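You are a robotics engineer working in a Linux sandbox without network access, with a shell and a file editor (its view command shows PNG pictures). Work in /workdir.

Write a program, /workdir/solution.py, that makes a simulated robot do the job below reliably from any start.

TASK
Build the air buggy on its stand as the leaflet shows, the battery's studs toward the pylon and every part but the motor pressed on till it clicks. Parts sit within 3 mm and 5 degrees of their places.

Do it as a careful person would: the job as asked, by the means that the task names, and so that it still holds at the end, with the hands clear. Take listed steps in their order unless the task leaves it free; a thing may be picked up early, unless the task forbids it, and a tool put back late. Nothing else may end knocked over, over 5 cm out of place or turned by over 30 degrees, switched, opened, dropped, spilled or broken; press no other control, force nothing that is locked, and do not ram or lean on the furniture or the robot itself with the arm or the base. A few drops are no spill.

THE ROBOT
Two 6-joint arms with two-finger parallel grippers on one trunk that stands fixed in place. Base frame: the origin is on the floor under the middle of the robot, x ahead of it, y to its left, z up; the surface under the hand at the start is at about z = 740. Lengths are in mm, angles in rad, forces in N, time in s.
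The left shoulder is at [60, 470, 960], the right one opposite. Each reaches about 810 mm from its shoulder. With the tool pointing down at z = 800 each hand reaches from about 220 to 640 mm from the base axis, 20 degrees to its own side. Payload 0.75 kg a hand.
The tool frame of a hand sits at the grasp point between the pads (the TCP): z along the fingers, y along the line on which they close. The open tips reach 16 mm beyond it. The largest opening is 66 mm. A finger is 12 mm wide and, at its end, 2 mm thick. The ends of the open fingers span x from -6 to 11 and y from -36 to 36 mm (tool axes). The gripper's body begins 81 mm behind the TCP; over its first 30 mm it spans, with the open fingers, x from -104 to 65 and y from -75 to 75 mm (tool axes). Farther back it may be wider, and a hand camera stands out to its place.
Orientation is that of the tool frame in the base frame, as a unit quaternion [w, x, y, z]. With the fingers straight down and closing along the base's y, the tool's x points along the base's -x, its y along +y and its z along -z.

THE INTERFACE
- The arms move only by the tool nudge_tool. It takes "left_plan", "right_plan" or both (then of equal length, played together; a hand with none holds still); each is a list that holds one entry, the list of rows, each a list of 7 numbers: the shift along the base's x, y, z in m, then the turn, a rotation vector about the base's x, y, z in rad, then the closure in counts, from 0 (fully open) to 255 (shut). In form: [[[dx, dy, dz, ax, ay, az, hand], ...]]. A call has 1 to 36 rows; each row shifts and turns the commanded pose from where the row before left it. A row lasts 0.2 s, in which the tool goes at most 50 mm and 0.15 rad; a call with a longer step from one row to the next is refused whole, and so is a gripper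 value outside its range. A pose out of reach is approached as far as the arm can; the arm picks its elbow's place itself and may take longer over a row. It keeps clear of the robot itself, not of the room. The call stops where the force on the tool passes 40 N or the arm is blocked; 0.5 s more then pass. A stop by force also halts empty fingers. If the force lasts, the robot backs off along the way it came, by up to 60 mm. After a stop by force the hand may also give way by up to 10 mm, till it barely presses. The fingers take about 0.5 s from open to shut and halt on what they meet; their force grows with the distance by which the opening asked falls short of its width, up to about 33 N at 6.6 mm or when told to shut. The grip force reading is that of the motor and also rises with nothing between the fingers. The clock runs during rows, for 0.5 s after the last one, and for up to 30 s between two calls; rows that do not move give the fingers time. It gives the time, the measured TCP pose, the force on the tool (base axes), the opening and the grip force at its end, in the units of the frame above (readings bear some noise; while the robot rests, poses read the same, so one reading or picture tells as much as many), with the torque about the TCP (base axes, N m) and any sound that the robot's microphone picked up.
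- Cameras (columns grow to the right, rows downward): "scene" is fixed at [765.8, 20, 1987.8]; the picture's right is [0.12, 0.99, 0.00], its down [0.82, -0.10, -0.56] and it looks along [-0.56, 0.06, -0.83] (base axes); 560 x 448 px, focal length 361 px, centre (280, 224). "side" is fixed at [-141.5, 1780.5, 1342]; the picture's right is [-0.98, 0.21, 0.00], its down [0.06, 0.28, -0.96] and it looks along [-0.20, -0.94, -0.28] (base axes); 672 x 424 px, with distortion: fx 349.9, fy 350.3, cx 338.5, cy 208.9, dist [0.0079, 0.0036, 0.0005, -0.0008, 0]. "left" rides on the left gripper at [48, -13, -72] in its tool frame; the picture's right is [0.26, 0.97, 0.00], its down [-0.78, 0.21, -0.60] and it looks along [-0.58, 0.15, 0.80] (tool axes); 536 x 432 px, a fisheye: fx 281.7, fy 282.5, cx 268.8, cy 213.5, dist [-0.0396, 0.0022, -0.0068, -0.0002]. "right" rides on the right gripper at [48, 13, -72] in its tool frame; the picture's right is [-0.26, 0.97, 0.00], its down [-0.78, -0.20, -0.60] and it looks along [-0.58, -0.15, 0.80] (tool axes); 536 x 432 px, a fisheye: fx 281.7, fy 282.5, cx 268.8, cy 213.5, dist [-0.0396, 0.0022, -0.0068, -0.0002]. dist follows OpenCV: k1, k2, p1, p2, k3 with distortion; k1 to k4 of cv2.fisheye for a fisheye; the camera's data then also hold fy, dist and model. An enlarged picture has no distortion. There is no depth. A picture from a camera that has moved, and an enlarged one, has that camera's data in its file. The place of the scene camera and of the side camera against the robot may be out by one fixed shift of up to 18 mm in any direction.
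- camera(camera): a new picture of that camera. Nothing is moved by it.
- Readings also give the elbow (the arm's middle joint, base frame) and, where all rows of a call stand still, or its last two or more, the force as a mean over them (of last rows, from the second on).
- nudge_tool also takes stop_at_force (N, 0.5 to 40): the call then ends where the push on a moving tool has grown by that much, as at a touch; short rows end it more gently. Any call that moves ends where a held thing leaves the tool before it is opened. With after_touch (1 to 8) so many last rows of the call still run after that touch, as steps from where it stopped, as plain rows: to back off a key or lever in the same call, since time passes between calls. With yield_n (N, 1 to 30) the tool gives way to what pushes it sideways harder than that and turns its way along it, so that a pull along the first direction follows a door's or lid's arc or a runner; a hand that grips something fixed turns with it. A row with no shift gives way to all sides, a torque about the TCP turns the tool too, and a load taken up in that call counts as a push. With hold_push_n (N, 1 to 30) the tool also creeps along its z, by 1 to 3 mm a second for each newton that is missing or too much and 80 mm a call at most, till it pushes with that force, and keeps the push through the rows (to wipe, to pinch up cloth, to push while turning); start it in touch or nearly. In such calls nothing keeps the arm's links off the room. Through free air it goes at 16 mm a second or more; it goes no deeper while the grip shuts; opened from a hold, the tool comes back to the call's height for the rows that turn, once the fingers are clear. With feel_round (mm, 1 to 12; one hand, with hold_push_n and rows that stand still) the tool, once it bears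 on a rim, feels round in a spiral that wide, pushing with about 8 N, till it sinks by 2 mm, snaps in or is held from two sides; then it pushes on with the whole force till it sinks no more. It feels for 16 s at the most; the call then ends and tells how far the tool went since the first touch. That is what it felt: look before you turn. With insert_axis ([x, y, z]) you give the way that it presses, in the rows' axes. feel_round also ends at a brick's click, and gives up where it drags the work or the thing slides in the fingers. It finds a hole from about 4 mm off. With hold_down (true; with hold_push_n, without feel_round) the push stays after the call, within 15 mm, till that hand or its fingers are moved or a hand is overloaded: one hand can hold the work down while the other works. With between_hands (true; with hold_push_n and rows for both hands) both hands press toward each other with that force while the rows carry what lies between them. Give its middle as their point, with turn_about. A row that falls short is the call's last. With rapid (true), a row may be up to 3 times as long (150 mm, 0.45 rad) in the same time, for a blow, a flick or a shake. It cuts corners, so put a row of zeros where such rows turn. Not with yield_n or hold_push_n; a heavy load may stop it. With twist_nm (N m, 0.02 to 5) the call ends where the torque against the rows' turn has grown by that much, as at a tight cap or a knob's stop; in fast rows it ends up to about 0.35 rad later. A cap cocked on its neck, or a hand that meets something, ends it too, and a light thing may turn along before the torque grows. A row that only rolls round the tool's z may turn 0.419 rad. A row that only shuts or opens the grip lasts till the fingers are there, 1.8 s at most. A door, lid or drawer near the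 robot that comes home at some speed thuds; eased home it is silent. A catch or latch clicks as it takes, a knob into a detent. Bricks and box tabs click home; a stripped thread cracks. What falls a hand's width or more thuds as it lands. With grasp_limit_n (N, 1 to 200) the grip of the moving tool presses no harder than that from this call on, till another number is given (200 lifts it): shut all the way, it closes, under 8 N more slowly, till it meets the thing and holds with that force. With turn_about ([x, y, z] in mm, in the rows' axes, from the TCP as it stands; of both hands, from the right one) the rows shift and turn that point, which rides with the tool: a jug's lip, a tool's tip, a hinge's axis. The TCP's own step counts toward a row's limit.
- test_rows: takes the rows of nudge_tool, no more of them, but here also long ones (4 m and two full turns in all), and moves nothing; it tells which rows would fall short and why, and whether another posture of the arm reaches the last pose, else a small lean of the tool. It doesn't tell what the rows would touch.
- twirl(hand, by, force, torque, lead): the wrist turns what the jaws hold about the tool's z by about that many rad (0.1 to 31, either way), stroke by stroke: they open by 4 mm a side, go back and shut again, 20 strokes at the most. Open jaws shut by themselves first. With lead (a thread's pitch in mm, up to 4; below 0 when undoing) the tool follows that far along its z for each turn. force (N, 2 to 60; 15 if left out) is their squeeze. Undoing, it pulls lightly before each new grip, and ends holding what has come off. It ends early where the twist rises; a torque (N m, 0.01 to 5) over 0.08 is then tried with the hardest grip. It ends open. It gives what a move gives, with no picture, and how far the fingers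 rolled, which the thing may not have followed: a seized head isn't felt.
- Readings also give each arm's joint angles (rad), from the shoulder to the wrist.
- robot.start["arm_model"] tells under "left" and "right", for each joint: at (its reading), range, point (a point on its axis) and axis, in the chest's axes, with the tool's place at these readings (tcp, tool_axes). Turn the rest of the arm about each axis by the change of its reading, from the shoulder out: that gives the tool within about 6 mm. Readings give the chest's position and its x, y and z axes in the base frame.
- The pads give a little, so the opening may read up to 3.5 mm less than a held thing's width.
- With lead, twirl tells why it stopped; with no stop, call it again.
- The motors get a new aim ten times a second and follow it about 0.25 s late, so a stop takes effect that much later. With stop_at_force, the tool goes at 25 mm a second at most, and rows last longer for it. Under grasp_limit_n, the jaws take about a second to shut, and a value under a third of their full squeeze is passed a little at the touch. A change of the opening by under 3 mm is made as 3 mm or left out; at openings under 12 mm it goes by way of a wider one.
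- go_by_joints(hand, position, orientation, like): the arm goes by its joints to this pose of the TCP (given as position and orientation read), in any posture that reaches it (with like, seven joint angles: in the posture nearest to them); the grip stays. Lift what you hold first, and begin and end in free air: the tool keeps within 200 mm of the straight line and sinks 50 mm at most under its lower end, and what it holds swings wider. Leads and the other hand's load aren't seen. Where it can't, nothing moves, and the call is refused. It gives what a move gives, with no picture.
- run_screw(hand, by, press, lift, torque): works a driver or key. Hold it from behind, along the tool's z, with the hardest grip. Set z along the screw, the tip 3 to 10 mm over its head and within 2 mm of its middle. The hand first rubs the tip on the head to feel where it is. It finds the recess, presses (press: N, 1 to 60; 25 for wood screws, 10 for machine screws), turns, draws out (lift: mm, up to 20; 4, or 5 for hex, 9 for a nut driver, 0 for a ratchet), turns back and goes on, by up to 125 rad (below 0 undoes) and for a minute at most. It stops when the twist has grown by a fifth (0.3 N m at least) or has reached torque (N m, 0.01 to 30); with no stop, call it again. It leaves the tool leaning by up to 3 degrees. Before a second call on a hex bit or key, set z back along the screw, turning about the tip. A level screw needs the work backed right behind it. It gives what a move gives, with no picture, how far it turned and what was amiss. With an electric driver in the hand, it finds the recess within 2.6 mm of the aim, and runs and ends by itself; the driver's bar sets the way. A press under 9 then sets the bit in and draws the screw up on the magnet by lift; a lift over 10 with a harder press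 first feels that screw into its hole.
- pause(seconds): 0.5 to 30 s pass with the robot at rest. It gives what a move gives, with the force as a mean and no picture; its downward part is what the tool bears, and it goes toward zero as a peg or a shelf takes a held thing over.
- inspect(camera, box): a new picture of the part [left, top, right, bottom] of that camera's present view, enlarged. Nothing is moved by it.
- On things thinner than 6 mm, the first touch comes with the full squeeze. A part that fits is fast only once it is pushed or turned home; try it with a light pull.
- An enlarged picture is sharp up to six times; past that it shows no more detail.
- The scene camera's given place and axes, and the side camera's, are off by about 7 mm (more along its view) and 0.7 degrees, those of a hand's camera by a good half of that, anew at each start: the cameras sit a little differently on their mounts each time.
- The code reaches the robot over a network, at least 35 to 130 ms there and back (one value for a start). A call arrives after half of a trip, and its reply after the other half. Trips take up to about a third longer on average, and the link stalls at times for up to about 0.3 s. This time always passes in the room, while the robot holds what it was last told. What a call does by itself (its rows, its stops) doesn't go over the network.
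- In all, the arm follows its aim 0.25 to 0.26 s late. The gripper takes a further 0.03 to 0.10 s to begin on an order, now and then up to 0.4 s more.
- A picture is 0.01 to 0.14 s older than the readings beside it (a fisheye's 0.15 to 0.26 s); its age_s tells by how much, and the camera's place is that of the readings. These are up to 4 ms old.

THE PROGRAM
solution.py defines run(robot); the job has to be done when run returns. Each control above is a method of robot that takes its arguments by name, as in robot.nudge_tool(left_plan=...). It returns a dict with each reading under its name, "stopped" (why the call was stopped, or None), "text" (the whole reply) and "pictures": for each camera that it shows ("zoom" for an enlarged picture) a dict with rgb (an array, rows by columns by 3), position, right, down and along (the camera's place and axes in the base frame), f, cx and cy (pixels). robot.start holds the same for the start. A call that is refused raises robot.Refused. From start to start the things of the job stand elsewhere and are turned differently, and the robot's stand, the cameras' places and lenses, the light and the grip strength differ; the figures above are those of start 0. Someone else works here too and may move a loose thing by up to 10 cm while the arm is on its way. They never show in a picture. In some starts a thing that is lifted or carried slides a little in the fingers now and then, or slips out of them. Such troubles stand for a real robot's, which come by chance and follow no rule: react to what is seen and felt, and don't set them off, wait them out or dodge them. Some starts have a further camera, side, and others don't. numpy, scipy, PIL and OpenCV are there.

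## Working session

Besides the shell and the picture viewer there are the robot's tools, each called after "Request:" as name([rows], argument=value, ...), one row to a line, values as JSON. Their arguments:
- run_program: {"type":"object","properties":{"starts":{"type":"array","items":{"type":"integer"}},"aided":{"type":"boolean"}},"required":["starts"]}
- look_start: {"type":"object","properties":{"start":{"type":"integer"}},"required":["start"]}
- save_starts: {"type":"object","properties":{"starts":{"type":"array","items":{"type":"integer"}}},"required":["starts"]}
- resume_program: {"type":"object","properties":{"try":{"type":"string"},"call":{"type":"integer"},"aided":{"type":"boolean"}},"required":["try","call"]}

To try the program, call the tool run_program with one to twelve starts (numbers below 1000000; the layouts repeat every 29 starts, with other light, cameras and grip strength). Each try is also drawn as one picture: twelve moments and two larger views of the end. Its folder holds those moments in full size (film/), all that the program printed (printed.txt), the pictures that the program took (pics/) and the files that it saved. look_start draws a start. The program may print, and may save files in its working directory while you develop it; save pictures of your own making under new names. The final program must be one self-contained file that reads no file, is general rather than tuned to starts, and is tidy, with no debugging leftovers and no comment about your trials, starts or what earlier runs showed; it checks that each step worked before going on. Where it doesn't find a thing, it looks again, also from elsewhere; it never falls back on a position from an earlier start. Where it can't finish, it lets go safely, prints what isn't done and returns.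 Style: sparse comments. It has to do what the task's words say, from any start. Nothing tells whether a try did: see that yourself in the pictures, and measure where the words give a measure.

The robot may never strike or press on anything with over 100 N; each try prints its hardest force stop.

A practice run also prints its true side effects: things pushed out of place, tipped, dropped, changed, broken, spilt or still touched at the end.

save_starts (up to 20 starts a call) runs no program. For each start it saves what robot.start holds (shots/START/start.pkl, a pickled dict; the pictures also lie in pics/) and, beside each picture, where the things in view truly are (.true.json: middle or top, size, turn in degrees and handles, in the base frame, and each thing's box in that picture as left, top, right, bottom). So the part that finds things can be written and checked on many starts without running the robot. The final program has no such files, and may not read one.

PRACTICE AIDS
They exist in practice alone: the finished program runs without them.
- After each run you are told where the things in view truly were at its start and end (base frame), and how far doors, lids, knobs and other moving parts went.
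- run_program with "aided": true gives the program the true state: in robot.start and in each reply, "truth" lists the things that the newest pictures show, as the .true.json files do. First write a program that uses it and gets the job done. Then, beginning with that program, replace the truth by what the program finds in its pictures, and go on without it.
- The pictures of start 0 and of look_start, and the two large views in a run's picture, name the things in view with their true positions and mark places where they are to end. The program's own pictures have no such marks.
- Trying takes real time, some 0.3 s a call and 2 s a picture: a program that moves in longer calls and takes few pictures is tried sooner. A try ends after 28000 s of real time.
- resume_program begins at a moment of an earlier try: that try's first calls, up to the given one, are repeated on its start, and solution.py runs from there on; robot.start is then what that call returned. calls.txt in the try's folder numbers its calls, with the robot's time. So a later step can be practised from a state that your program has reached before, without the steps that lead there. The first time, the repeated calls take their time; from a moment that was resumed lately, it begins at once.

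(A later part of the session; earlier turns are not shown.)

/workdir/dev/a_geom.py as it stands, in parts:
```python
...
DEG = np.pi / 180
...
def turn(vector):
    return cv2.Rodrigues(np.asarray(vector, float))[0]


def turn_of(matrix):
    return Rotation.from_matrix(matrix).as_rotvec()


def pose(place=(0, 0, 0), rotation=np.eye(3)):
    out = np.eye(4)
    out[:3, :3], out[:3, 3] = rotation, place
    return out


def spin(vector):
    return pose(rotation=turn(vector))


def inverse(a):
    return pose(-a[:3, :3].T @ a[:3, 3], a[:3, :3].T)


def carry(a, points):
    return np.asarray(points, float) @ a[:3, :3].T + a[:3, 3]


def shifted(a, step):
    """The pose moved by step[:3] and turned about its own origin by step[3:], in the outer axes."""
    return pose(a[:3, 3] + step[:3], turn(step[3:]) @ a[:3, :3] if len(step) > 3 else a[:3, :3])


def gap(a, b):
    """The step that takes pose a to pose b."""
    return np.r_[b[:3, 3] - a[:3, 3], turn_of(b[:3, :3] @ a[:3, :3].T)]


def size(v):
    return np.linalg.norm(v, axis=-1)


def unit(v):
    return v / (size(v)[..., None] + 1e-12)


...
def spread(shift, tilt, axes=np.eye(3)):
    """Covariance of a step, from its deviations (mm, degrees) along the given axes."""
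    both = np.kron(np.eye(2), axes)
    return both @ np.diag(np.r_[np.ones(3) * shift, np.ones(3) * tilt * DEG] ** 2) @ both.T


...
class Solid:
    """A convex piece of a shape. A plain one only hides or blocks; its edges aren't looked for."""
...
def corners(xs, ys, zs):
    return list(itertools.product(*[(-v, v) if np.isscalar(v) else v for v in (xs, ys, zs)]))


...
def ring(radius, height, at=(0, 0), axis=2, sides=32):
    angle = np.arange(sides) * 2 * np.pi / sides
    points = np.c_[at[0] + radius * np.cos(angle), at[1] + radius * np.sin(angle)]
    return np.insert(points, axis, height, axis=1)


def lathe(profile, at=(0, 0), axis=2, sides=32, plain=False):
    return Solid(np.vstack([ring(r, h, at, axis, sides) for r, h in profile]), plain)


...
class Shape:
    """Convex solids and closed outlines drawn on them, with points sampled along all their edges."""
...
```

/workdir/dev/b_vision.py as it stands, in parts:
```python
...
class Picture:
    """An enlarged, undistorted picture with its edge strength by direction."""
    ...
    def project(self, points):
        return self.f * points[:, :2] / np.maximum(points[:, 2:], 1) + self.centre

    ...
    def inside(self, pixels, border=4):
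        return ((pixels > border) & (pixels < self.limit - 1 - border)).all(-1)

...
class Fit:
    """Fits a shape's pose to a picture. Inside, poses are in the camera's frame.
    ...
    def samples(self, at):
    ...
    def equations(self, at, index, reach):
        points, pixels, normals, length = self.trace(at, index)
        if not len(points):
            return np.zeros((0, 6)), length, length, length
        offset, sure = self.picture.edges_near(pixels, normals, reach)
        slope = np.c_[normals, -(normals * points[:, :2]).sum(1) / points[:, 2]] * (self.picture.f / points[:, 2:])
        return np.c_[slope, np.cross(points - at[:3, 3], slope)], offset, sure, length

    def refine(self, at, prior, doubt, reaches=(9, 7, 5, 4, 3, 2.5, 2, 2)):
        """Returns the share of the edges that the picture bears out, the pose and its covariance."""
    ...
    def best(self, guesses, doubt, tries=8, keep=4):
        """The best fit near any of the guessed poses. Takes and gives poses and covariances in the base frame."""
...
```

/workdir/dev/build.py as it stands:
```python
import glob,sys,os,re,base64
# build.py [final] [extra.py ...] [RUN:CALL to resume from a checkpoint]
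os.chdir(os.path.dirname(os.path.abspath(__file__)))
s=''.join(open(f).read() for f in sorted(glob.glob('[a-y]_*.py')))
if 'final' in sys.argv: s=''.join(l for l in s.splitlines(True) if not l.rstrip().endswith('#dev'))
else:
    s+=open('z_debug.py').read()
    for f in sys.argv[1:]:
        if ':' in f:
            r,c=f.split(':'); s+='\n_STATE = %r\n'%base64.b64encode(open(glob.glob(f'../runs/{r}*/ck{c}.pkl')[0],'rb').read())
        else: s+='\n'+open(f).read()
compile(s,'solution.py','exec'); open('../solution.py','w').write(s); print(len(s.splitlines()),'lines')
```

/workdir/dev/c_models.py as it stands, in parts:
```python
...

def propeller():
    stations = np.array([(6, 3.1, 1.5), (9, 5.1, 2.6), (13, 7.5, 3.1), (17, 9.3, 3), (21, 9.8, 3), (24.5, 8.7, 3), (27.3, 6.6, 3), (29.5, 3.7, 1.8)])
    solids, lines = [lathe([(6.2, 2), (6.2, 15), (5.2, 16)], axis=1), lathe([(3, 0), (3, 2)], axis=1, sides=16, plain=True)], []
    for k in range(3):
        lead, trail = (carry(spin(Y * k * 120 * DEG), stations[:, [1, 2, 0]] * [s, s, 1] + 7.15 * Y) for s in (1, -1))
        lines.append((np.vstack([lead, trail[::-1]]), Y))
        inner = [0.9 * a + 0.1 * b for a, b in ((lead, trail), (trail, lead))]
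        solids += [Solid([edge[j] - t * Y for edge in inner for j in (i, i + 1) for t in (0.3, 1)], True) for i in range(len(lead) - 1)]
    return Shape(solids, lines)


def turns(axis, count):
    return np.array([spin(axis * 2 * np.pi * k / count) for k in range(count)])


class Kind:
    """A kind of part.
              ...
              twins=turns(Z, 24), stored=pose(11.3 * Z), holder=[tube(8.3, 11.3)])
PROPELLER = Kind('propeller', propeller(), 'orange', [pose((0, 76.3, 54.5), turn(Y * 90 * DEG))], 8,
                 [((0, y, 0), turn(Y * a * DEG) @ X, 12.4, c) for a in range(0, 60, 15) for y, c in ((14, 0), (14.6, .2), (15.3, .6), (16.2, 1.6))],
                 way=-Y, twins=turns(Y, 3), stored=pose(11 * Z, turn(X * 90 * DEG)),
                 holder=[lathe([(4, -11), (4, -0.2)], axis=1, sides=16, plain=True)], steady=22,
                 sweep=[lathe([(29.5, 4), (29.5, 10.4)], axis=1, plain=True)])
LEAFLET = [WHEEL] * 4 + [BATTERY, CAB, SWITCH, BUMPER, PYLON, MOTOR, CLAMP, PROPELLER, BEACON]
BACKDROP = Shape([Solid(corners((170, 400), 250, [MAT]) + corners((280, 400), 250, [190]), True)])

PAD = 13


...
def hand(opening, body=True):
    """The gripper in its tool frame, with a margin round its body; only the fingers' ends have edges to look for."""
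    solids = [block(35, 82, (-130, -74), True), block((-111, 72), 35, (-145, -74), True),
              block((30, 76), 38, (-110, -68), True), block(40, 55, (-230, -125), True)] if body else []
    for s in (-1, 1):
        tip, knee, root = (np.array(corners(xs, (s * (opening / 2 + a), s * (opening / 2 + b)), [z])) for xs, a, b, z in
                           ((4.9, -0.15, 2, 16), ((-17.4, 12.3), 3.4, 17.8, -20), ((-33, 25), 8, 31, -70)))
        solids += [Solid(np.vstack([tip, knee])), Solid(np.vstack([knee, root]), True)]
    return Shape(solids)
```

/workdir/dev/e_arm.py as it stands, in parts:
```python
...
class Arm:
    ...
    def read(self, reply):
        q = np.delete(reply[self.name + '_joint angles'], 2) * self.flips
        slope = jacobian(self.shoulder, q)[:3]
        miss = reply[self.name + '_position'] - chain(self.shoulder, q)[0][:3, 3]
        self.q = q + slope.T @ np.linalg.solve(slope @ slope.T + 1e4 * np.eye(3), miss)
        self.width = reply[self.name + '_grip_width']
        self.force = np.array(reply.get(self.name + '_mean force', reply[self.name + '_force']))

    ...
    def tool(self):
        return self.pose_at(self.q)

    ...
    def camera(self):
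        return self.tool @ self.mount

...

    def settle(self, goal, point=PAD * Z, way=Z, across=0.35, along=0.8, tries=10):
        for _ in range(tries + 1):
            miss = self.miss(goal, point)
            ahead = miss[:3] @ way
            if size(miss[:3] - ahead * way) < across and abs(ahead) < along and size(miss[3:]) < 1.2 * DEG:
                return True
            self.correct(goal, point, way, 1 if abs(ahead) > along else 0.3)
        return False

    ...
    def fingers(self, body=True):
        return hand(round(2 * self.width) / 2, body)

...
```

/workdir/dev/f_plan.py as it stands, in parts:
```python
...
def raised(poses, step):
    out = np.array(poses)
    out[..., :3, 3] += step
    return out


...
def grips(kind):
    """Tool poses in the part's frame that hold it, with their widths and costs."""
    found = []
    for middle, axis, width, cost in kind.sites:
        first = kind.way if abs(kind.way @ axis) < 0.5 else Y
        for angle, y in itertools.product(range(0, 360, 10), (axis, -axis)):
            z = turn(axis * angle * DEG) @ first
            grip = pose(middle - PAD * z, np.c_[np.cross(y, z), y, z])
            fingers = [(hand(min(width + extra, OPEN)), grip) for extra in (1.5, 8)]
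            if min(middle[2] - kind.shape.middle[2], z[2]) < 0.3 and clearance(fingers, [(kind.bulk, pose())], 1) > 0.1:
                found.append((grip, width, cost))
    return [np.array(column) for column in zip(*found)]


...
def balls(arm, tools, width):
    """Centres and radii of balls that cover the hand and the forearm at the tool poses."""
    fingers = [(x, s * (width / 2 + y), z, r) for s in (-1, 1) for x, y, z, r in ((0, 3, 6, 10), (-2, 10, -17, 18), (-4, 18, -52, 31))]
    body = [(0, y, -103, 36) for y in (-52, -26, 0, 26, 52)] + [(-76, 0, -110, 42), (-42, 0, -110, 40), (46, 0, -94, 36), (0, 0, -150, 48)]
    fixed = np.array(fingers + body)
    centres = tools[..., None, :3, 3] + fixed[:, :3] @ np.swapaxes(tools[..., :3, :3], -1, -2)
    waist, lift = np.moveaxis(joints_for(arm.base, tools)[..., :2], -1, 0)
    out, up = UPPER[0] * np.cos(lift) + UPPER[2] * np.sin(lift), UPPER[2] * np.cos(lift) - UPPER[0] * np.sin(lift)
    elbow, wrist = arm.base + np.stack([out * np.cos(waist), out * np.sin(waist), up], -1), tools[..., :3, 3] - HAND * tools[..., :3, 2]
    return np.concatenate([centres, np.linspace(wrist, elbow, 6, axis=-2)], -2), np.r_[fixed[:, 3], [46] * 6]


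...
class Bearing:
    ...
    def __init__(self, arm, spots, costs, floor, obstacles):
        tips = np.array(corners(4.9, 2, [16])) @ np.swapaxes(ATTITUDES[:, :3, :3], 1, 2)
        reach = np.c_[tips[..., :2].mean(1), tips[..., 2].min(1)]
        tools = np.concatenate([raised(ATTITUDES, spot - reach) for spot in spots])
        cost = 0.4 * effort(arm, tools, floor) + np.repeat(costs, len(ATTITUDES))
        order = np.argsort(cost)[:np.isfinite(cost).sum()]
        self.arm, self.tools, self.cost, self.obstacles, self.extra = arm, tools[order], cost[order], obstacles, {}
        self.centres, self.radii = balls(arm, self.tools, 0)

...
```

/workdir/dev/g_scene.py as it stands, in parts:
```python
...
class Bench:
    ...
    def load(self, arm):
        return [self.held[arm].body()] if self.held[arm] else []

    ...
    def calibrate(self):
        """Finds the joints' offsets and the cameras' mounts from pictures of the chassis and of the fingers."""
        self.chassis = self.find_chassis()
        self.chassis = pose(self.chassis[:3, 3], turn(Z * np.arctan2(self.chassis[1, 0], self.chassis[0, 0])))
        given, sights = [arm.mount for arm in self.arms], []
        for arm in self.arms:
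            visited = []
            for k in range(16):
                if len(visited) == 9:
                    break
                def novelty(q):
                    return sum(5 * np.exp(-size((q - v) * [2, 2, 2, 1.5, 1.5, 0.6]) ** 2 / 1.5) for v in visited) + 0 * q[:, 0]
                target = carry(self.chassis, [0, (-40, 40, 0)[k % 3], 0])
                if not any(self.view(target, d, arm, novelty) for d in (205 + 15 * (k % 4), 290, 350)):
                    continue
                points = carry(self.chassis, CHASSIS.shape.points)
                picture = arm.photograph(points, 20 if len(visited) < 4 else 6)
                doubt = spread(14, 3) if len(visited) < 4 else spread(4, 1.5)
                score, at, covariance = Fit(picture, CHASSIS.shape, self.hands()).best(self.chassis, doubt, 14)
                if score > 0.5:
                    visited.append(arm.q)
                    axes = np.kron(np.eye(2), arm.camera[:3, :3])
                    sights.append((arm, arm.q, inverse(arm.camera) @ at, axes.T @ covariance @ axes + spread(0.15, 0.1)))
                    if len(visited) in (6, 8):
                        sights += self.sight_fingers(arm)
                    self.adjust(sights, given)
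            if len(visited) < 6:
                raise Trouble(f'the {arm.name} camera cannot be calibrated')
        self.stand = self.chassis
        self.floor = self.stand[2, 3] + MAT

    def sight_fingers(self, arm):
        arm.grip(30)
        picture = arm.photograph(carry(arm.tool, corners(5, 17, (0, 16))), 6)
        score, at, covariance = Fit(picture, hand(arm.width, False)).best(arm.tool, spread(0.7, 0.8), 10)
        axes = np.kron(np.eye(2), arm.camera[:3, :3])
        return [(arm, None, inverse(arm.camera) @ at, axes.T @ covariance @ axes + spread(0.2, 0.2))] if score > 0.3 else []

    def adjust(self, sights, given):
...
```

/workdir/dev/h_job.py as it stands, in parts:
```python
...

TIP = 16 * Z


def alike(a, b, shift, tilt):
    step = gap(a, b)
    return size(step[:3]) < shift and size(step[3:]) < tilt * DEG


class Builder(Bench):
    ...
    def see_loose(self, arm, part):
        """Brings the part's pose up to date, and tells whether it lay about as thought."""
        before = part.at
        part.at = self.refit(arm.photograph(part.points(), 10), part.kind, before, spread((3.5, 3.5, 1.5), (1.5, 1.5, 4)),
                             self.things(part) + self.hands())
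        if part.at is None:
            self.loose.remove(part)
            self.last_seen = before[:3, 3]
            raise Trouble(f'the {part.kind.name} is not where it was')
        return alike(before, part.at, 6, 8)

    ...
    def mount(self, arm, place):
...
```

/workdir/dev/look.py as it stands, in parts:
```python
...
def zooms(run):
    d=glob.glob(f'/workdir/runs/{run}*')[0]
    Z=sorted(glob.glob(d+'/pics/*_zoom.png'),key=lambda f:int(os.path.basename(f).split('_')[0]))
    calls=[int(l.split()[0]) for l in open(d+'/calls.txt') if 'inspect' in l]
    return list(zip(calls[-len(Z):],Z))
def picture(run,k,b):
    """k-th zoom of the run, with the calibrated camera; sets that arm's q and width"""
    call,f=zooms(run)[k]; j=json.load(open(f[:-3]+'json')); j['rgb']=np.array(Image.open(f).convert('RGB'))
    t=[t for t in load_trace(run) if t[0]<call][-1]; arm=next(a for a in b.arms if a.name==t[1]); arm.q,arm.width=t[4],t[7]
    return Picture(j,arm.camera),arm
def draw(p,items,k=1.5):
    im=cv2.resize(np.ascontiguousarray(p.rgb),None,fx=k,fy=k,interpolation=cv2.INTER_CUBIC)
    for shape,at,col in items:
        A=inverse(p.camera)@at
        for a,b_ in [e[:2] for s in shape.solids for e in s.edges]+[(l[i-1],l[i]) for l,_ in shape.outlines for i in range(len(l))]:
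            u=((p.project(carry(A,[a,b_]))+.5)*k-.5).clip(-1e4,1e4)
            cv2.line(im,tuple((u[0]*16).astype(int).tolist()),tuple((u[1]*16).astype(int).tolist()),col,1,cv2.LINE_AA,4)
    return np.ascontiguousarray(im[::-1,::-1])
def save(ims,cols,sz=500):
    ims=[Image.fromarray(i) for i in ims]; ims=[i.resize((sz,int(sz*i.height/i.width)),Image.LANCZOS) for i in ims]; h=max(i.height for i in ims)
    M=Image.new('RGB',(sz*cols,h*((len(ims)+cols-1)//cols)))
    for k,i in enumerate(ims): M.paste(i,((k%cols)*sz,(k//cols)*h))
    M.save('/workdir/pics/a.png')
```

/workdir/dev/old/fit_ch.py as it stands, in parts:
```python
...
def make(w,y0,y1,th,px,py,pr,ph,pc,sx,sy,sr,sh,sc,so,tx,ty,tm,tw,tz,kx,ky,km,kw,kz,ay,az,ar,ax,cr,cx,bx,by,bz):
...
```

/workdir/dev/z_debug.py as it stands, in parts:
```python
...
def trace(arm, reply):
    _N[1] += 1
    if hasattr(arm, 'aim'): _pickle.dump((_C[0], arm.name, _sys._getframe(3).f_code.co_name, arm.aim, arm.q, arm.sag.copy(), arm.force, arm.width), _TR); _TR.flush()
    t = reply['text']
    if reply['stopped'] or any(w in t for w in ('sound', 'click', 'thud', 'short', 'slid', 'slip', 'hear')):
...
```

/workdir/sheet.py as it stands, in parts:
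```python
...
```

```bash
cd /workdir/dev; cat > dims.py <<'E'
exec(open('/workdir/dev/look.py').read())
from scipy.spatial import cKDTree
def note(*a): pass
def fitdims(make,par,views,fixed=(),reaches=(7,5,4,3,2.5,2,2),sig=1.0):
    """views: list of [Picture, pose in camera frame, screens]"""
    free=[k for k in par if k not in fixed]; p0=dict(par)
    for reach in reaches:
        sh=make(**par); D=[]
        key=lambda s: np.c_[s.at,3*(s.left+s.right),3*np.abs(unit(s.run))]
        for k in free:
            s2=make(**{**par,k:par[k]+0.05}); j=cKDTree(key(s2)).query(key(sh))[1]
            d=s2.at[j]-sh.at; t=unit(s2.run[j]); d-=t*(d*t).sum(1)[:,None]; d[size(d)>0.2]=0; D.append(d/0.05)
        D=np.array(D); n=len(free); H=np.eye(n+6*len(views))*1e-4; g=np.zeros(len(H)); sc=[]
        H[:n,:n]+=np.eye(n)/sig**2; g[:n]+=np.array([p0[k]-par[k] for k in free])/sig**2
        for i,v in enumerate(views):
            f=Fit(v[0],sh,v[2])
            s,v[1],_=f.refine(v[1],v[1],spread(5,4),reaches=(reach+1,reach,reach)); sc.append(s)
            idx=f.samples(v[1]); pts=carry(v[1],sh.at[idx]); idx=idx[v[0].inside(v[0].project(pts))&(pts[:,2]>15)]
            J,off,sure,ln=f.equations(v[1],idx,reach)
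            Jd=np.einsum('kni,ni->nk',D[:,idx]@v[1][:3,:3].T,J[:,:3])
            A=np.zeros((len(idx),len(H))); A[:,:n]=Jd; A[:,n+6*i:n+6*i+6]=J
            w=sure*ln/25/(1+(off/(0.6*reach))**2)**2
            H+=A.T@(A*w[:,None]); g+=A.T@(w*off)
        st=np.linalg.solve(H,g); sd=np.sqrt(np.diag(np.linalg.inv(H)))
        for k,name in enumerate(free): par[name]+=st[k]
        for i,v in enumerate(views): v[1]=shifted(v[1],st[n+6*i:n+6*i+6])
    print(np.array(sc)); print(', '.join(f'{k}={par[k]:.2f}({sd[i]:.2f})' for i,k in enumerate(free)))
    return make(**par)
def dots(v,sh,k=1.5):
    im=cv2.resize(np.ascontiguousarray(v[0].rgb),None,fx=k,fy=k,interpolation=cv2.INTER_CUBIC); f=Fit(v[0],sh,v[2])
    for p in f.trace(v[1],f.samples(v[1]))[1]: cv2.circle(im,tuple(int(x) for x in ((p+.5)*k-.5)*16),16,(0,0,255),-1,cv2.LINE_AA,4)
    return np.ascontiguousarray(im[::-1,::-1])
E
cat > /tmp/t3.py <<'E'
exec(open('/workdir/dev/dims.py').read())
R_=[6,9,13,17,21,24.5,27.3]
def prop(r,h,b,n,rn,rh,yc,rt,ct,at,**k):
    st=np.array([(R_[i],k[f'c{i}'],k[f'a{i}']) for i in range(7)]+[(rt,ct,at)])
    solids,lines=[lathe([(r,n),(r,h-b),(r-b,h)],axis=1),lathe([(rn,0),(rn,n)],axis=1)],[(ring(rh,0,axis=1),-Y)]
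    for j in range(3):
        lead,trail=(carry(spin(Y*j*120*DEG),st[:,[1,2,0]]*[s,s,1]+yc*Y) for s in (1,-1))
        lines.append((np.vstack([lead,trail[::-1]]),Y))
        inner=[0.9*a+0.1*b_ for a,b_ in ((lead,trail),(trail,lead))]
        solids+=[Solid([e[j_]-t*Y for e in inner for j_ in (i,i+1) for t in (0.3,1)],True) for i in range(len(lead)-1)]
    return Shape(solids,lines)
par=dict(r=6.2,h=16,b=1,n=2.7,rn=3.3,rh=2.4,yc=7.15,rt=29.5,ct=3.7,at=1.8,**{f'c{i}':c for i,c in enumerate([3.1,5.1,7.5,9.3,9.8,8.7,6.6])},**{f'a{i}':a for i,a in enumerate([1.5,2.6,3.1,3,3,3,3])})
sh=prop(**par); views=[]
b=load('028:906'); L,R=b.arms; held=b.held[L].at; b0=load('025:834'); peg=next(p for p in b0.loose if p.kind is PROPELLER).at
def add(p,g,scr,doubt=spread(2.5,3),spin_=False):
    s,at,_=Fit(p,sh,scr).best(g@turns(Y,72)[:24] if spin_ else g,doubt,4 if spin_ else 20,6); print(s,gap(g,at)[:3]); views.append([p,inverse(p.camera)@at,scr])
p,a=picture('028',9,b); add(p,L.tool@held,[(hand(L.width,False),L.tool)])
for k in range(3):
    rgb,f,c,cam,at,ch=pickle.load(open(f'/workdir/runs/028_start0/side{k}.pkl','rb'))
    p=Picture(dict(rgb=rgb,f=f,cx=c[0]+.5,cy=c[1]+.5),cam); add(p,raised(at,np.array([0,2,1.])),[(hand(L.width,False),at@inverse(held))],spread(1.5,1.5))
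    if k==0:
        s,c2,_=Fit(p,b.buggy).best(b.chassis,spread(1,0.2),20); shift=carry(b.chassis,[0,84,54.5])-carry(c2,[0,84,54.5]); print('buggy',s,shift)
for run,k in (('028',0),('025',10),('025',12)):
    p,a=picture(run,k,b); add(p,peg,[(a.fingers(False),a.tool)],spin_=True)
p,a=picture('028',3,b); add(p,pose((317,-28.5,763),peg[:3,:3]),[(a.fingers(False),a.tool)],spin_=True)
sh=fitdims(prop,par,views,fixed=('r',))
A=np.c_[views[0][0].camera[:3,:3]@carry(views[0][1],8*Y)-views[1][0].camera[:3,:3]@carry(views[1][1],8*Y)]
for sft in (0,1):
    rhs=views[1][0].camera[:3,3]+shift*sft-views[0][0].camera[:3,3]; s=np.linalg.lstsq(A,rhs,rcond=None)[0]; print('scale',s,A@s-rhs)
for v in views[4:]:
    print([ (s,(v[0].camera@pose(v[1][:3,3]*s))[:3,3].round(1)) for s in (1,.98,.96)], b.floor)
save([dots(v,sh) for v in views[:3]+views[4:5]+views[6:8]],3,520)
E
python /tmp/t3.py
```

```text
0.6636006264505894 [-0.01  0.02 -0.  ]
0.5114130724821669 [0.72 0.2  0.12]
buggy 0.4087559564784686 [0.95 0.55 0.88]
0.46260163078376754 [0.76 0.4  0.15]
0.4655288839429832 [0.66 0.24 0.13]
0.8521467305557933 [ 0.67  1.7  -2.37]
0.8359796543351876 [ 1.14  1.31 -1.6 ]
0.8303594566699903 [ 1.04  1.68 -2.05]
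0.7782161071317338 [ 0.9  -0.46 -0.47]
[0.71 0.75 0.72 0.72 0.87 0.86 0.85 0.82]
h=16.49(0.08), b=1.04(0.02), n=2.57(0.03), rn=3.40(0.03), rh=2.44(0.06), yc=7.70(0.08), rt=29.34(0.08), ct=3.65(0.09), at=1.82(0.10), c0=3.12(0.08), c1=5.10(0.05), c2=7.50(0.04), c3=9.26(0.04), c4=9.72(0.05), c5=8.58(0.07), c6=6.37(0.10), a0=1.47(0.14), a1=2.61(0.10), a2=3.05(0.09), a3=2.95(0.09), a4=2.99(0.09), a5=3.00(0.09), a6=2.95(0.10)
scale [0.98] [ 0.42 -0.45  0.42]
scale [0.97] [ 0.24 -0.3  -0.49]
[(1, array([ 525.5, -215.5,  775.1])), (0.98, array([ 524.6, -216.1,  777.9])), (0.96, array([ 523.8, -216.7,  780.8]))] 766.1341519245223
[(1, array([ 525.8, -215.9,  775.7])), (0.98, array([ 524.6, -216.4,  778.3])), (0.96, array([ 523.4, -217. ,  780.8]))] 766.1341519245223
[(1, array([ 525.8, -215.6,  775.3])), (0.98, array([ 524.7, -216.4,  777.8])), (0.96, array([ 523.6, -217.2,  780.4]))] 766.1341519245223
[(1, array([318. , -28.4, 762.7])), (0.98, array([318.2, -26.7, 765.2])), (0.96, array([318.4, -25. , 767.6]))] 766.1341519245223
```

View /workdir/pics/a.png

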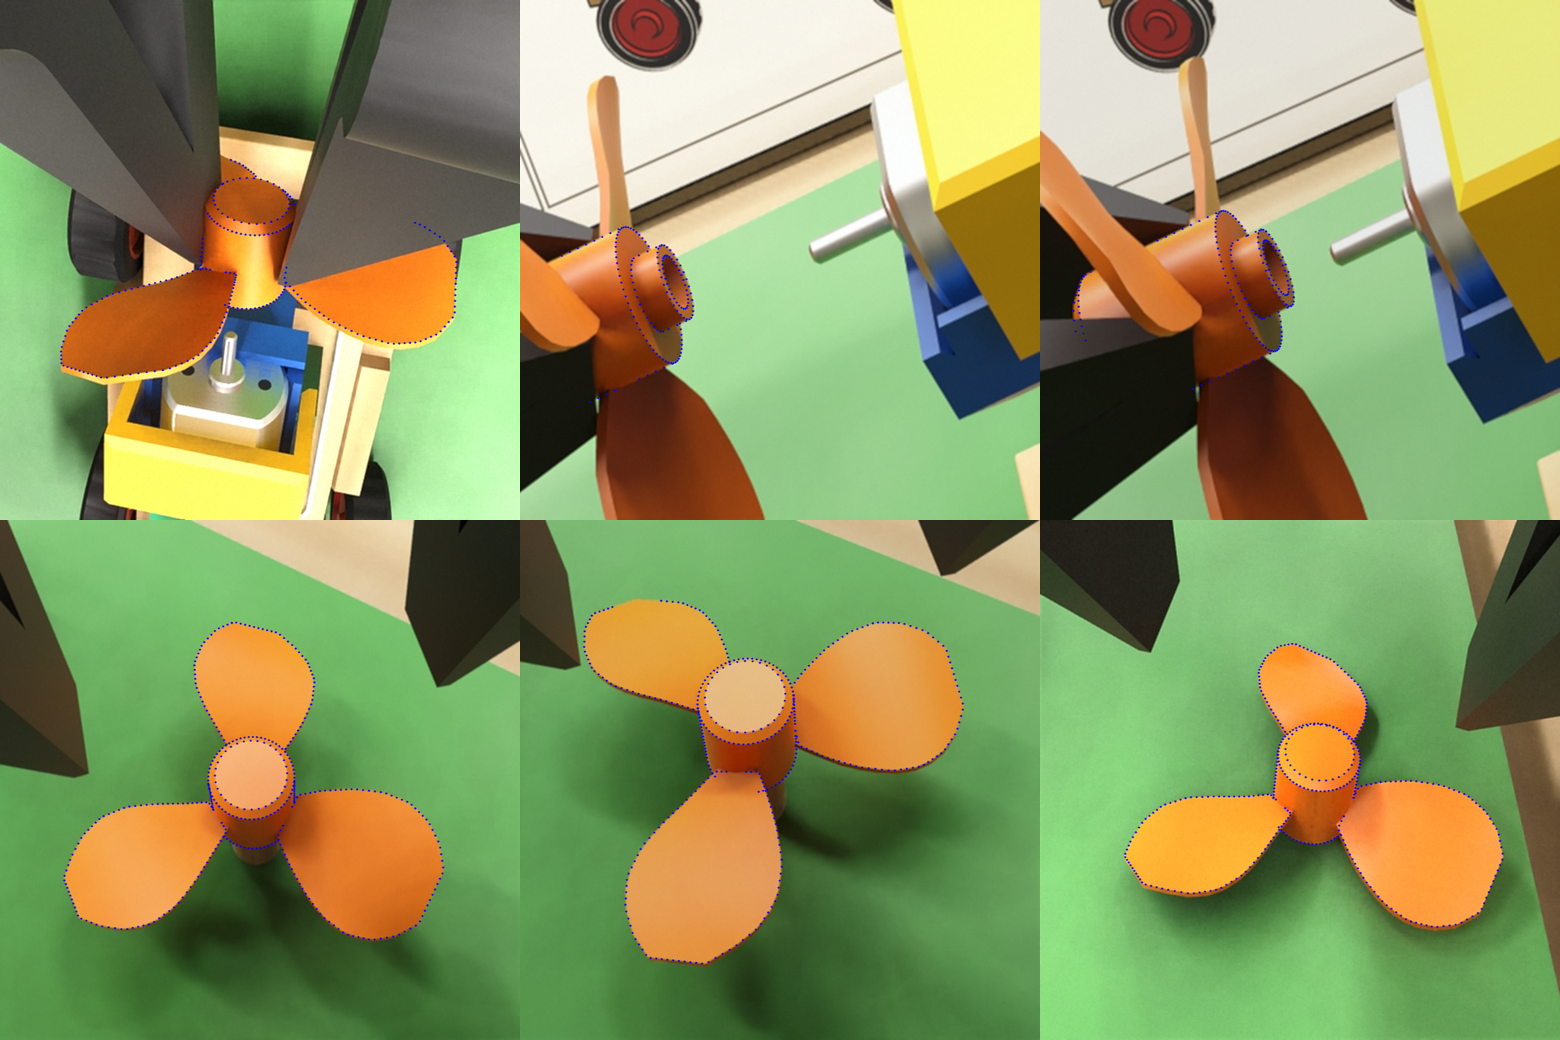

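```bash
cd /workdir/dev; python - <<'E'
s=open('c_models.py').read()
a=s.index("def propeller():"); b=s.index("def turns(")
s=s[:a]+'''def propeller():
    stations = np.array([(5.8, 3, 1.4), (8.7, 4.95, 2.5), (12.6, 7.3, 2.95), (16.5, 9, 2.85), (20.4, 9.45, 2.9), (23.8, 8.3, 2.9),
                         (26.5, 6.2, 2.85), (28.45, 3.55, 1.8)])
    solids = [lathe([(6, 2.5), (6, 15), (5, 16)], axis=1), lathe([(3.3, 0), (3.3, 2.5)], axis=1, sides=16)]
    lines = [(ring(2.4, 0, axis=1), -Y)]
    for k in range(3):
        lead, trail = (carry(spin(Y * k * 120 * DEG), stations[:, [1, 2, 0]] * [s, s, 1] + 7.5 * Y) for s in (1, -1))
        lines += [(np.vstack([lead, trail[::-1]]), Y), (np.vstack([lead, trail[::-1]]) - 1.5 * Y, -Y)]
        inner = [0.9 * a + 0.1 * b for a, b in ((lead, trail), (trail, lead))]
        solids += [Solid([edge[j] - t * Y for edge in inner for j in (i, i + 1) for t in (0.3, 1.2)], True) for i in range(len(lead) - 1)]
    return Shape(solids, lines)


'''+s[b:]
a=s.index("PROPELLER = Kind"); b=s.index("LEAFLET =")
s=s[:a]+"""PROPELLER = Kind('propeller', propeller(), 'orange', [pose((0, 78.5, 54.5), turn(Y * 90 * DEG))], 5.5,
                 [((0, y, 0), turn(Y * a * DEG) @ X, 12, c) for a in range(0, 60, 15) for y, c in ((13.3, 0), (14, .2), (14.7, .6), (15.7, 1.6))],
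                 way=-Y, twins=turns(Y, 3), stored=pose(12 * Z, turn(X * 90 * DEG)),
                 holder=[lathe([(4, -12), (4, -0.2)], axis=1, sides=16, plain=True)], steady=22,
                 sweep=[lathe([(28.5, 4), (28.5, 10)], axis=1, plain=True)])
"""+s[b:]
open('c_models.py','w').write(s)
E
cat > /tmp/t4.py <<'E'
exec(open('/workdir/dev/look.py').read())
b=load('028:906'); ims=[]
for run,k in (('028',5),('028',1),('028',3),('025',2)):
    p,a=picture(run,k,b); ims.append(draw(p,[(a.fingers(False),a.tool,(255,0,255))]))
save(ims,2,600)
E
python /tmp/t4.py
```

```text
(no output)
```

View /workdir/pics/a.png

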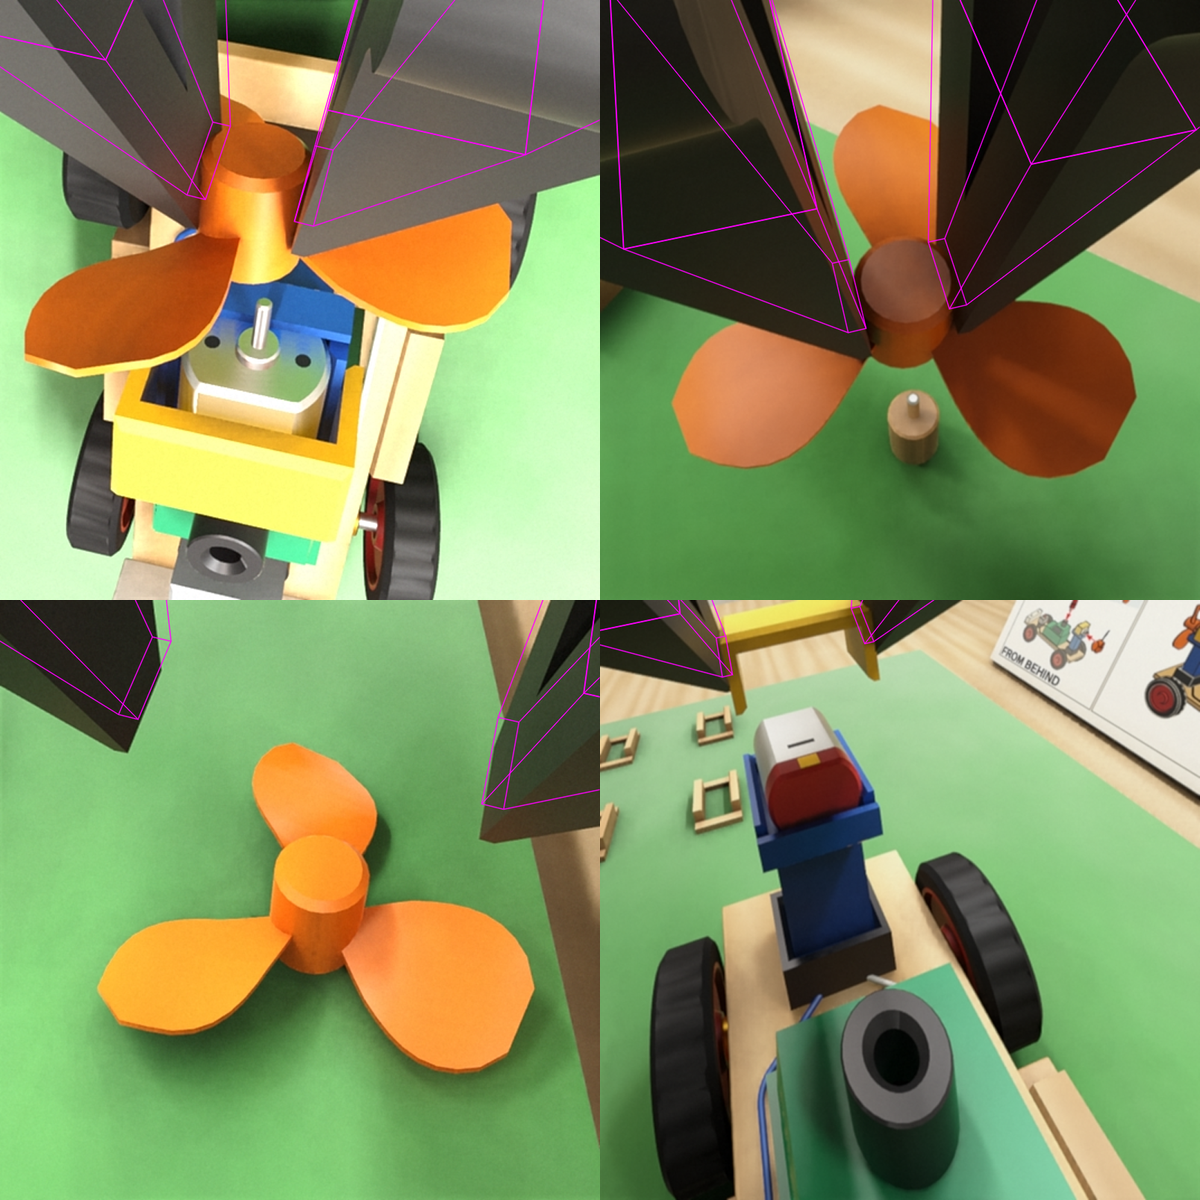

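```bash
cd /workdir; ./lg 014 'chain' 200 | head -8; cat > /tmp/t5.py <<'E'
exec(open('/workdir/dev/look.py').read())
for ck in ('014:133','028:906'):
    b=load(ck)
    for a in b.arms: print(ck,a.name,a.offsets*1e3,a.base,a.mount[:3,3],turn_of(a.mount[:3,:3])/DEG)
E
python /tmp/t5.py; ls runs/014*/f0*.jpg | wc -l; python sheet.py 014 4 400 7 10 18 21
```

```text
[96 p23 95s] left [-5.4 -0.23 -4.42 7.74 -23.86 12.66] [60.01 469.49 960.16] [48.28 -13.92 -78.06] [0.48 -15.72 -2.34 -2.02 -2.16 -1.01]
[96 p23 95s] right [17.84 -1.06 -3.12 -54.8 -15.37 30.74] [59.99 -469.49 959.84] [48.97 10.14 -71.14] [-0.21 -24.04 -6.86 -0.81 0.49 1.4]
[96 p23 95s] [433.91 23.38 798.13] [-0.1 -0.07 -0.05]
[102 p24 100s] hub -1.00 79.10 115.73 0.68 -0.34
[102 p24 100s] found wheel 0.73 [339.83 200.49 787.52] [-0.05 0.14 -0.05]
[103 p25 101s] hub -1.00 137.33 141.80 0.97 -0.35
[103 p25 101s] found wheel 0.66 [339.72 276.35 787.37] [-0.27 0.04 -179.95]
[104 p26 102s] hub -1.00 32.88 151.40 0.22 -0.53
014:133 left [ -5.4   -0.23  -4.42   7.74 -23.86  12.66] [ 60.01 469.49 960.16] [ 48.28 -13.92 -78.06] [-31.12 -23.91  72.3 ]
014:133 right [ 17.84  -1.06  -3.12 -54.8  -15.37  30.74] [  59.99 -469.49  959.84] [ 48.97  10.14 -71.14] [-25.08 -33.58 100.74]
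028:906 left [ -5.4   -0.23  -4.42   7.74 -23.86  12.66] [ 60.01 469.49 960.16] [ 48.28 -13.92 -78.06] [-31.12 -23.91  72.3 ]
028:906 right [ 17.84  -1.06  -3.12 -54.8  -15.37  30.74] [  59.99 -469.49  959.84] [ 48.97  10.14 -71.14] [-25.08 -33.58 100.74]
74
```

View /workdir/pics/a.png

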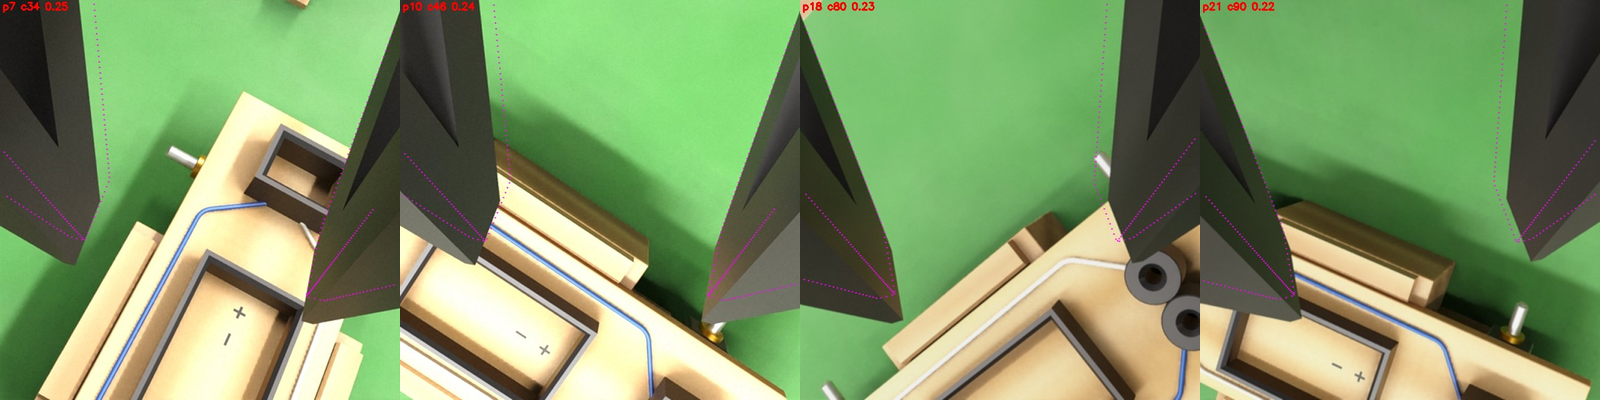

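```bash
cd /workdir; cat > /tmp/t6.py <<'E'
exec(open('/workdir/dev/dims.py').read())
b=load('028:906')
def fing(opening,x0,x1,k0,k1,a,t,ka,kb):
    out=[]
    for s in (-1,1):
        tip,knee,root=(np.array(corners(xs,(s*(opening/2+p),s*(opening/2+q)),[z])) for xs,p,q,z in (((x0,x1),a,t,16),((k0,k1),ka,kb,-20),((-30,28),8,31,-70)))
        out+=[Solid(np.vstack([tip,knee])),Solid(np.vstack([knee,root]),True)]
    return Shape(out)
par=dict(x0=-1.3,x1=8.5,k0=-13.8,k1=15.9,a=-.15,t=2,ka=3.4,kb=17.8)
import json
def raw(run,k):
    call,f=zooms(run)[k]; j=json.load(open(f[:-3]+'json')); j['rgb']=np.array(Image.open(f).convert('RGB')); return j
ims=[]
Z14=zooms('014'); print([c for c,f in Z14][:30])
for name,run,k,w in [('left','014',[c for c,f in Z14].index(34),30),('left','014',[c for c,f in Z14].index(46),30),('left','028',3,None),('left','028',4,None),('right','014',[c for c,f in Z14].index(80),30),('right','014',[c for c,f in Z14].index(90),30),('right','028',0,None),('right','028',1,None)]:
    a=b.arms[name=='right']
    if w is None: p,a=picture(run,k,b); w=a.width
    p=Picture(raw(run,k),a.mount); sh=fing(w,**par)
    s,at,cov=Fit(p,sh).best(pose(),spread(1.5,1.0),30,8)
    print(name,w,round(s,2),'tip',carry(at,[3.6,0,16]),turn_of(at[:3,:3])/DEG,np.sqrt(np.diag(cov))[:3])
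    ims.append(dots([p,inverse(p.camera)@at,[]],sh))
save(ims,4,420)
E
python /tmp/t6.py
```

```text
[5, 6, 11, 15, 19, 23, 27, 32, 34, 40, 44, 46, 51, 57, 61, 66, 70, 74, 78, 80, 85, 88, 90, 96, 101, 102, 103, 104, 105, 106]
left 30 0.73 tip [ 3.46 -0.23 16.17] [ 0.02  0.2  -0.5 ] [0.07 0.04 0.2 ]
left 30 0.79 tip [ 3.48 -0.21 16.18] [ 0.02  0.27 -0.45] [0.07 0.04 0.2 ]
left 36.0 0.78 tip [ 3.39 -0.26 16.32] [-0.37  0.03 -0.73] [0.08 0.05 0.23]
left 10.6 0.79 tip [ 4.   -0.42 14.78] [-0.05  0.24 -0.6 ] [0.34 0.12 0.9 ]
right 30 0.76 tip [ 3.57  0.12 15.9 ] [0.31 0.1  0.47] [0.07 0.03 0.23]
right 30 0.75 tip [ 3.6   0.13 15.93] [0.34 0.21 0.55] [0.07 0.03 0.22]
right 36.3 0.75 tip [ 3.71  0.1  15.34] [ 0.46 -0.07  0.14] [0.07 0.05 0.18]
right 10.4 0.73 tip [ 4.02  0.14 14.43] [ 0.05  0.13 -0.33] [0.36 0.09 0.86]
```

View /workdir/pics/a.png

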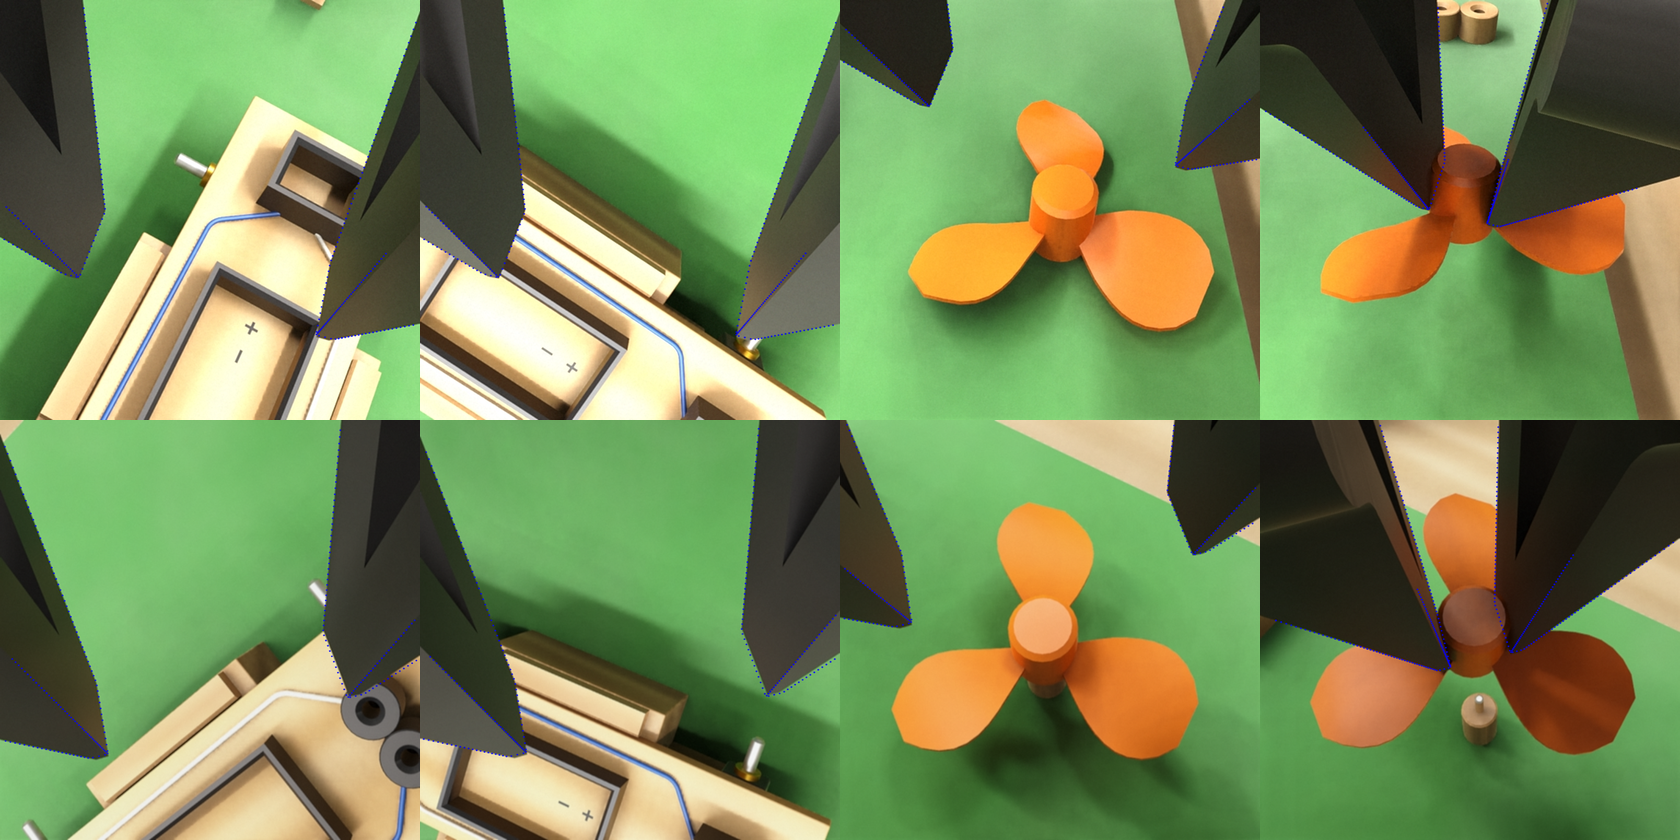

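```bash
cd /workdir/dev; python - <<'E'
import re
def sub(f,*pairs):
    s=open(f).read()
    for a,b in pairs:
        assert a in s,(f,a); s=s.replace(a,b)
    open(f,'w').write(s)
sub('c_models.py',("PAD = 13\n","PAD, TIP = np.array([3.5, 0, 13]), np.array([3.5, 0, 16])\n"),
 ("((4.9, -0.15, 2, 16), ((-17.4, 12.3), 3.4, 17.8, -20), ((-33, 25), 8, 31, -70)))","(((-1.4, 8.4), -0.15, 2, 16), ((-13.9, 15.8), 3.4, 17.8, -20), ((-30, 28), 8, 31, -70)))"))
sub('e_arm.py',("point=PAD * Z","point=PAD"))
sub('f_plan.py',("grip = pose(middle - PAD * z, np.c_[np.cross(y, z), y, z])","grip = pose(middle, np.c_[np.cross(y, z), y, z]) @ pose(-PAD)"),
 ("((0, 3, 6, 10), (-2, 10, -17, 18), (-4, 18, -52, 31))","((3, 3, 6, 10), (1, 10, -17, 18), (0, 18, -52, 31))"),
 ("np.array(corners(4.9, 2, [16])) @","(TIP + corners(4.9, 2, [0])) @"))
sub('g_scene.py',("carry(arm.tool, corners(5, 17, (0, 16))), 6)","carry(arm.tool, TIP + corners(5, 17, (-16, 0))), 6)"),
 ("spread(0.7, 0.8), 10)","spread(1.5, 1.2), 24, 6)"),("+ spread(0.2, 0.2))] if score > 0.3 else []","+ spread(0.2, 0.3))] if score > 0.45 else []"),
 ("""                    if len(visited) in (6, 8):
                        sights += self.sight_fingers(arm)
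                    self.adjust(sights, given)
            if len(visited) < 6:
""","""                    self.adjust(sights, given)
                    if len(visited) > 5 and len(fingers) < 2:
                        fingers += self.sight_fingers(arm)
            sights += fingers
            self.adjust(sights, given)
            if not fingers:
"""),("            visited = []\n","            visited, fingers = [], []\n"))
s=open('h_job.py').read().replace("PAD * Z","PAD").replace("TIP = 16 * Z\n\n\n","")
s=s.replace("""        return alike(before, part.at, 6, 8)""","""        note('height', part.at[2, 3] - self.floor - part.kind.stored[2, 3])  #dev
        return alike(before, part.at, 6, 8)""")
open('h_job.py','w').write(s)
E
grep -n "PAD\|TIP" *.py | grep -v "^[a-z]*\.py" | cut -c1-150; head -12 h_job.py; python build.py
```

```text
c_models.py:143:PAD, TIP = np.array([3.5, 0, 13]), np.array([3.5, 0, 16])
e_arm.py:125:    def settle(self, goal, point=PAD, way=Z, across=0.35, along=0.8, tries=10):
f_plan.py:47:            grip = pose(middle, np.c_[np.cross(y, z), y, z]) @ pose(-PAD)
f_plan.py:138:        tips = (TIP + corners(4.9, 2, [0])) @ np.swapaxes(ATTITUDES[:, :3, :3], 1, 2)
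g_scene.py:180:        picture = arm.photograph(carry(arm.tool, TIP + corners(5, 17, (-16, 0))), 6)
h_job.py:91:        pivot = lever(arm.tool @ pose(PAD), carry(arm.tool, before[:3, 3]))
h_job.py:127:        note('shut', arm.width, width, arm.miss(tool, PAD) / [1, 1, 1, DEG, DEG, DEG])  #dev
h_job.py:156:        note('down', arm.miss(goal, PAD) / [1, 1, 1, DEG, DEG, DEG], arm.force)  #dev
h_job.py:170:        arm.settle(raised(tool, 3 * Z), TIP, across=1, along=1.5)
h_job.py:171:        arm.settle(raised(tool, -1 * Z), TIP, across=2, along=1, tries=2)
h_job.py:173:            arm.bear(-share * force * Z, TIP, tool)
h_job.py:174:        note('steady', arm.name, np.arccos(-tool[2, 2]) / DEG, arm.miss(tool, TIP) / [1, 1, 1, DEG, DEG, DEG], arm.force)  #dev
h_job.py:177:        arm.bear(0 * Z, TIP, arm.tool)
h_job.py:243:            arm.slide(raised(arm.tool, way * (arm.miss(self.aim(arm, seat, kind.travel + 9), PAD)[:3] @ way)), 2)
h_job.py:254:            arm.bear(0 * Z, TIP, arm.tool)


# ---------------------------------------------------------------- handling the parts

def alike(a, b, shift, tilt):
    step = gap(a, b)
    return size(step[:3]) < shift and size(step[3:]) < tilt * DEG


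class Builder(Bench):

    def seats(self, kind):
1579 lines
```

```bash
cd /workdir/dev; python build.py 025:834
```

```text
1581 lines
```

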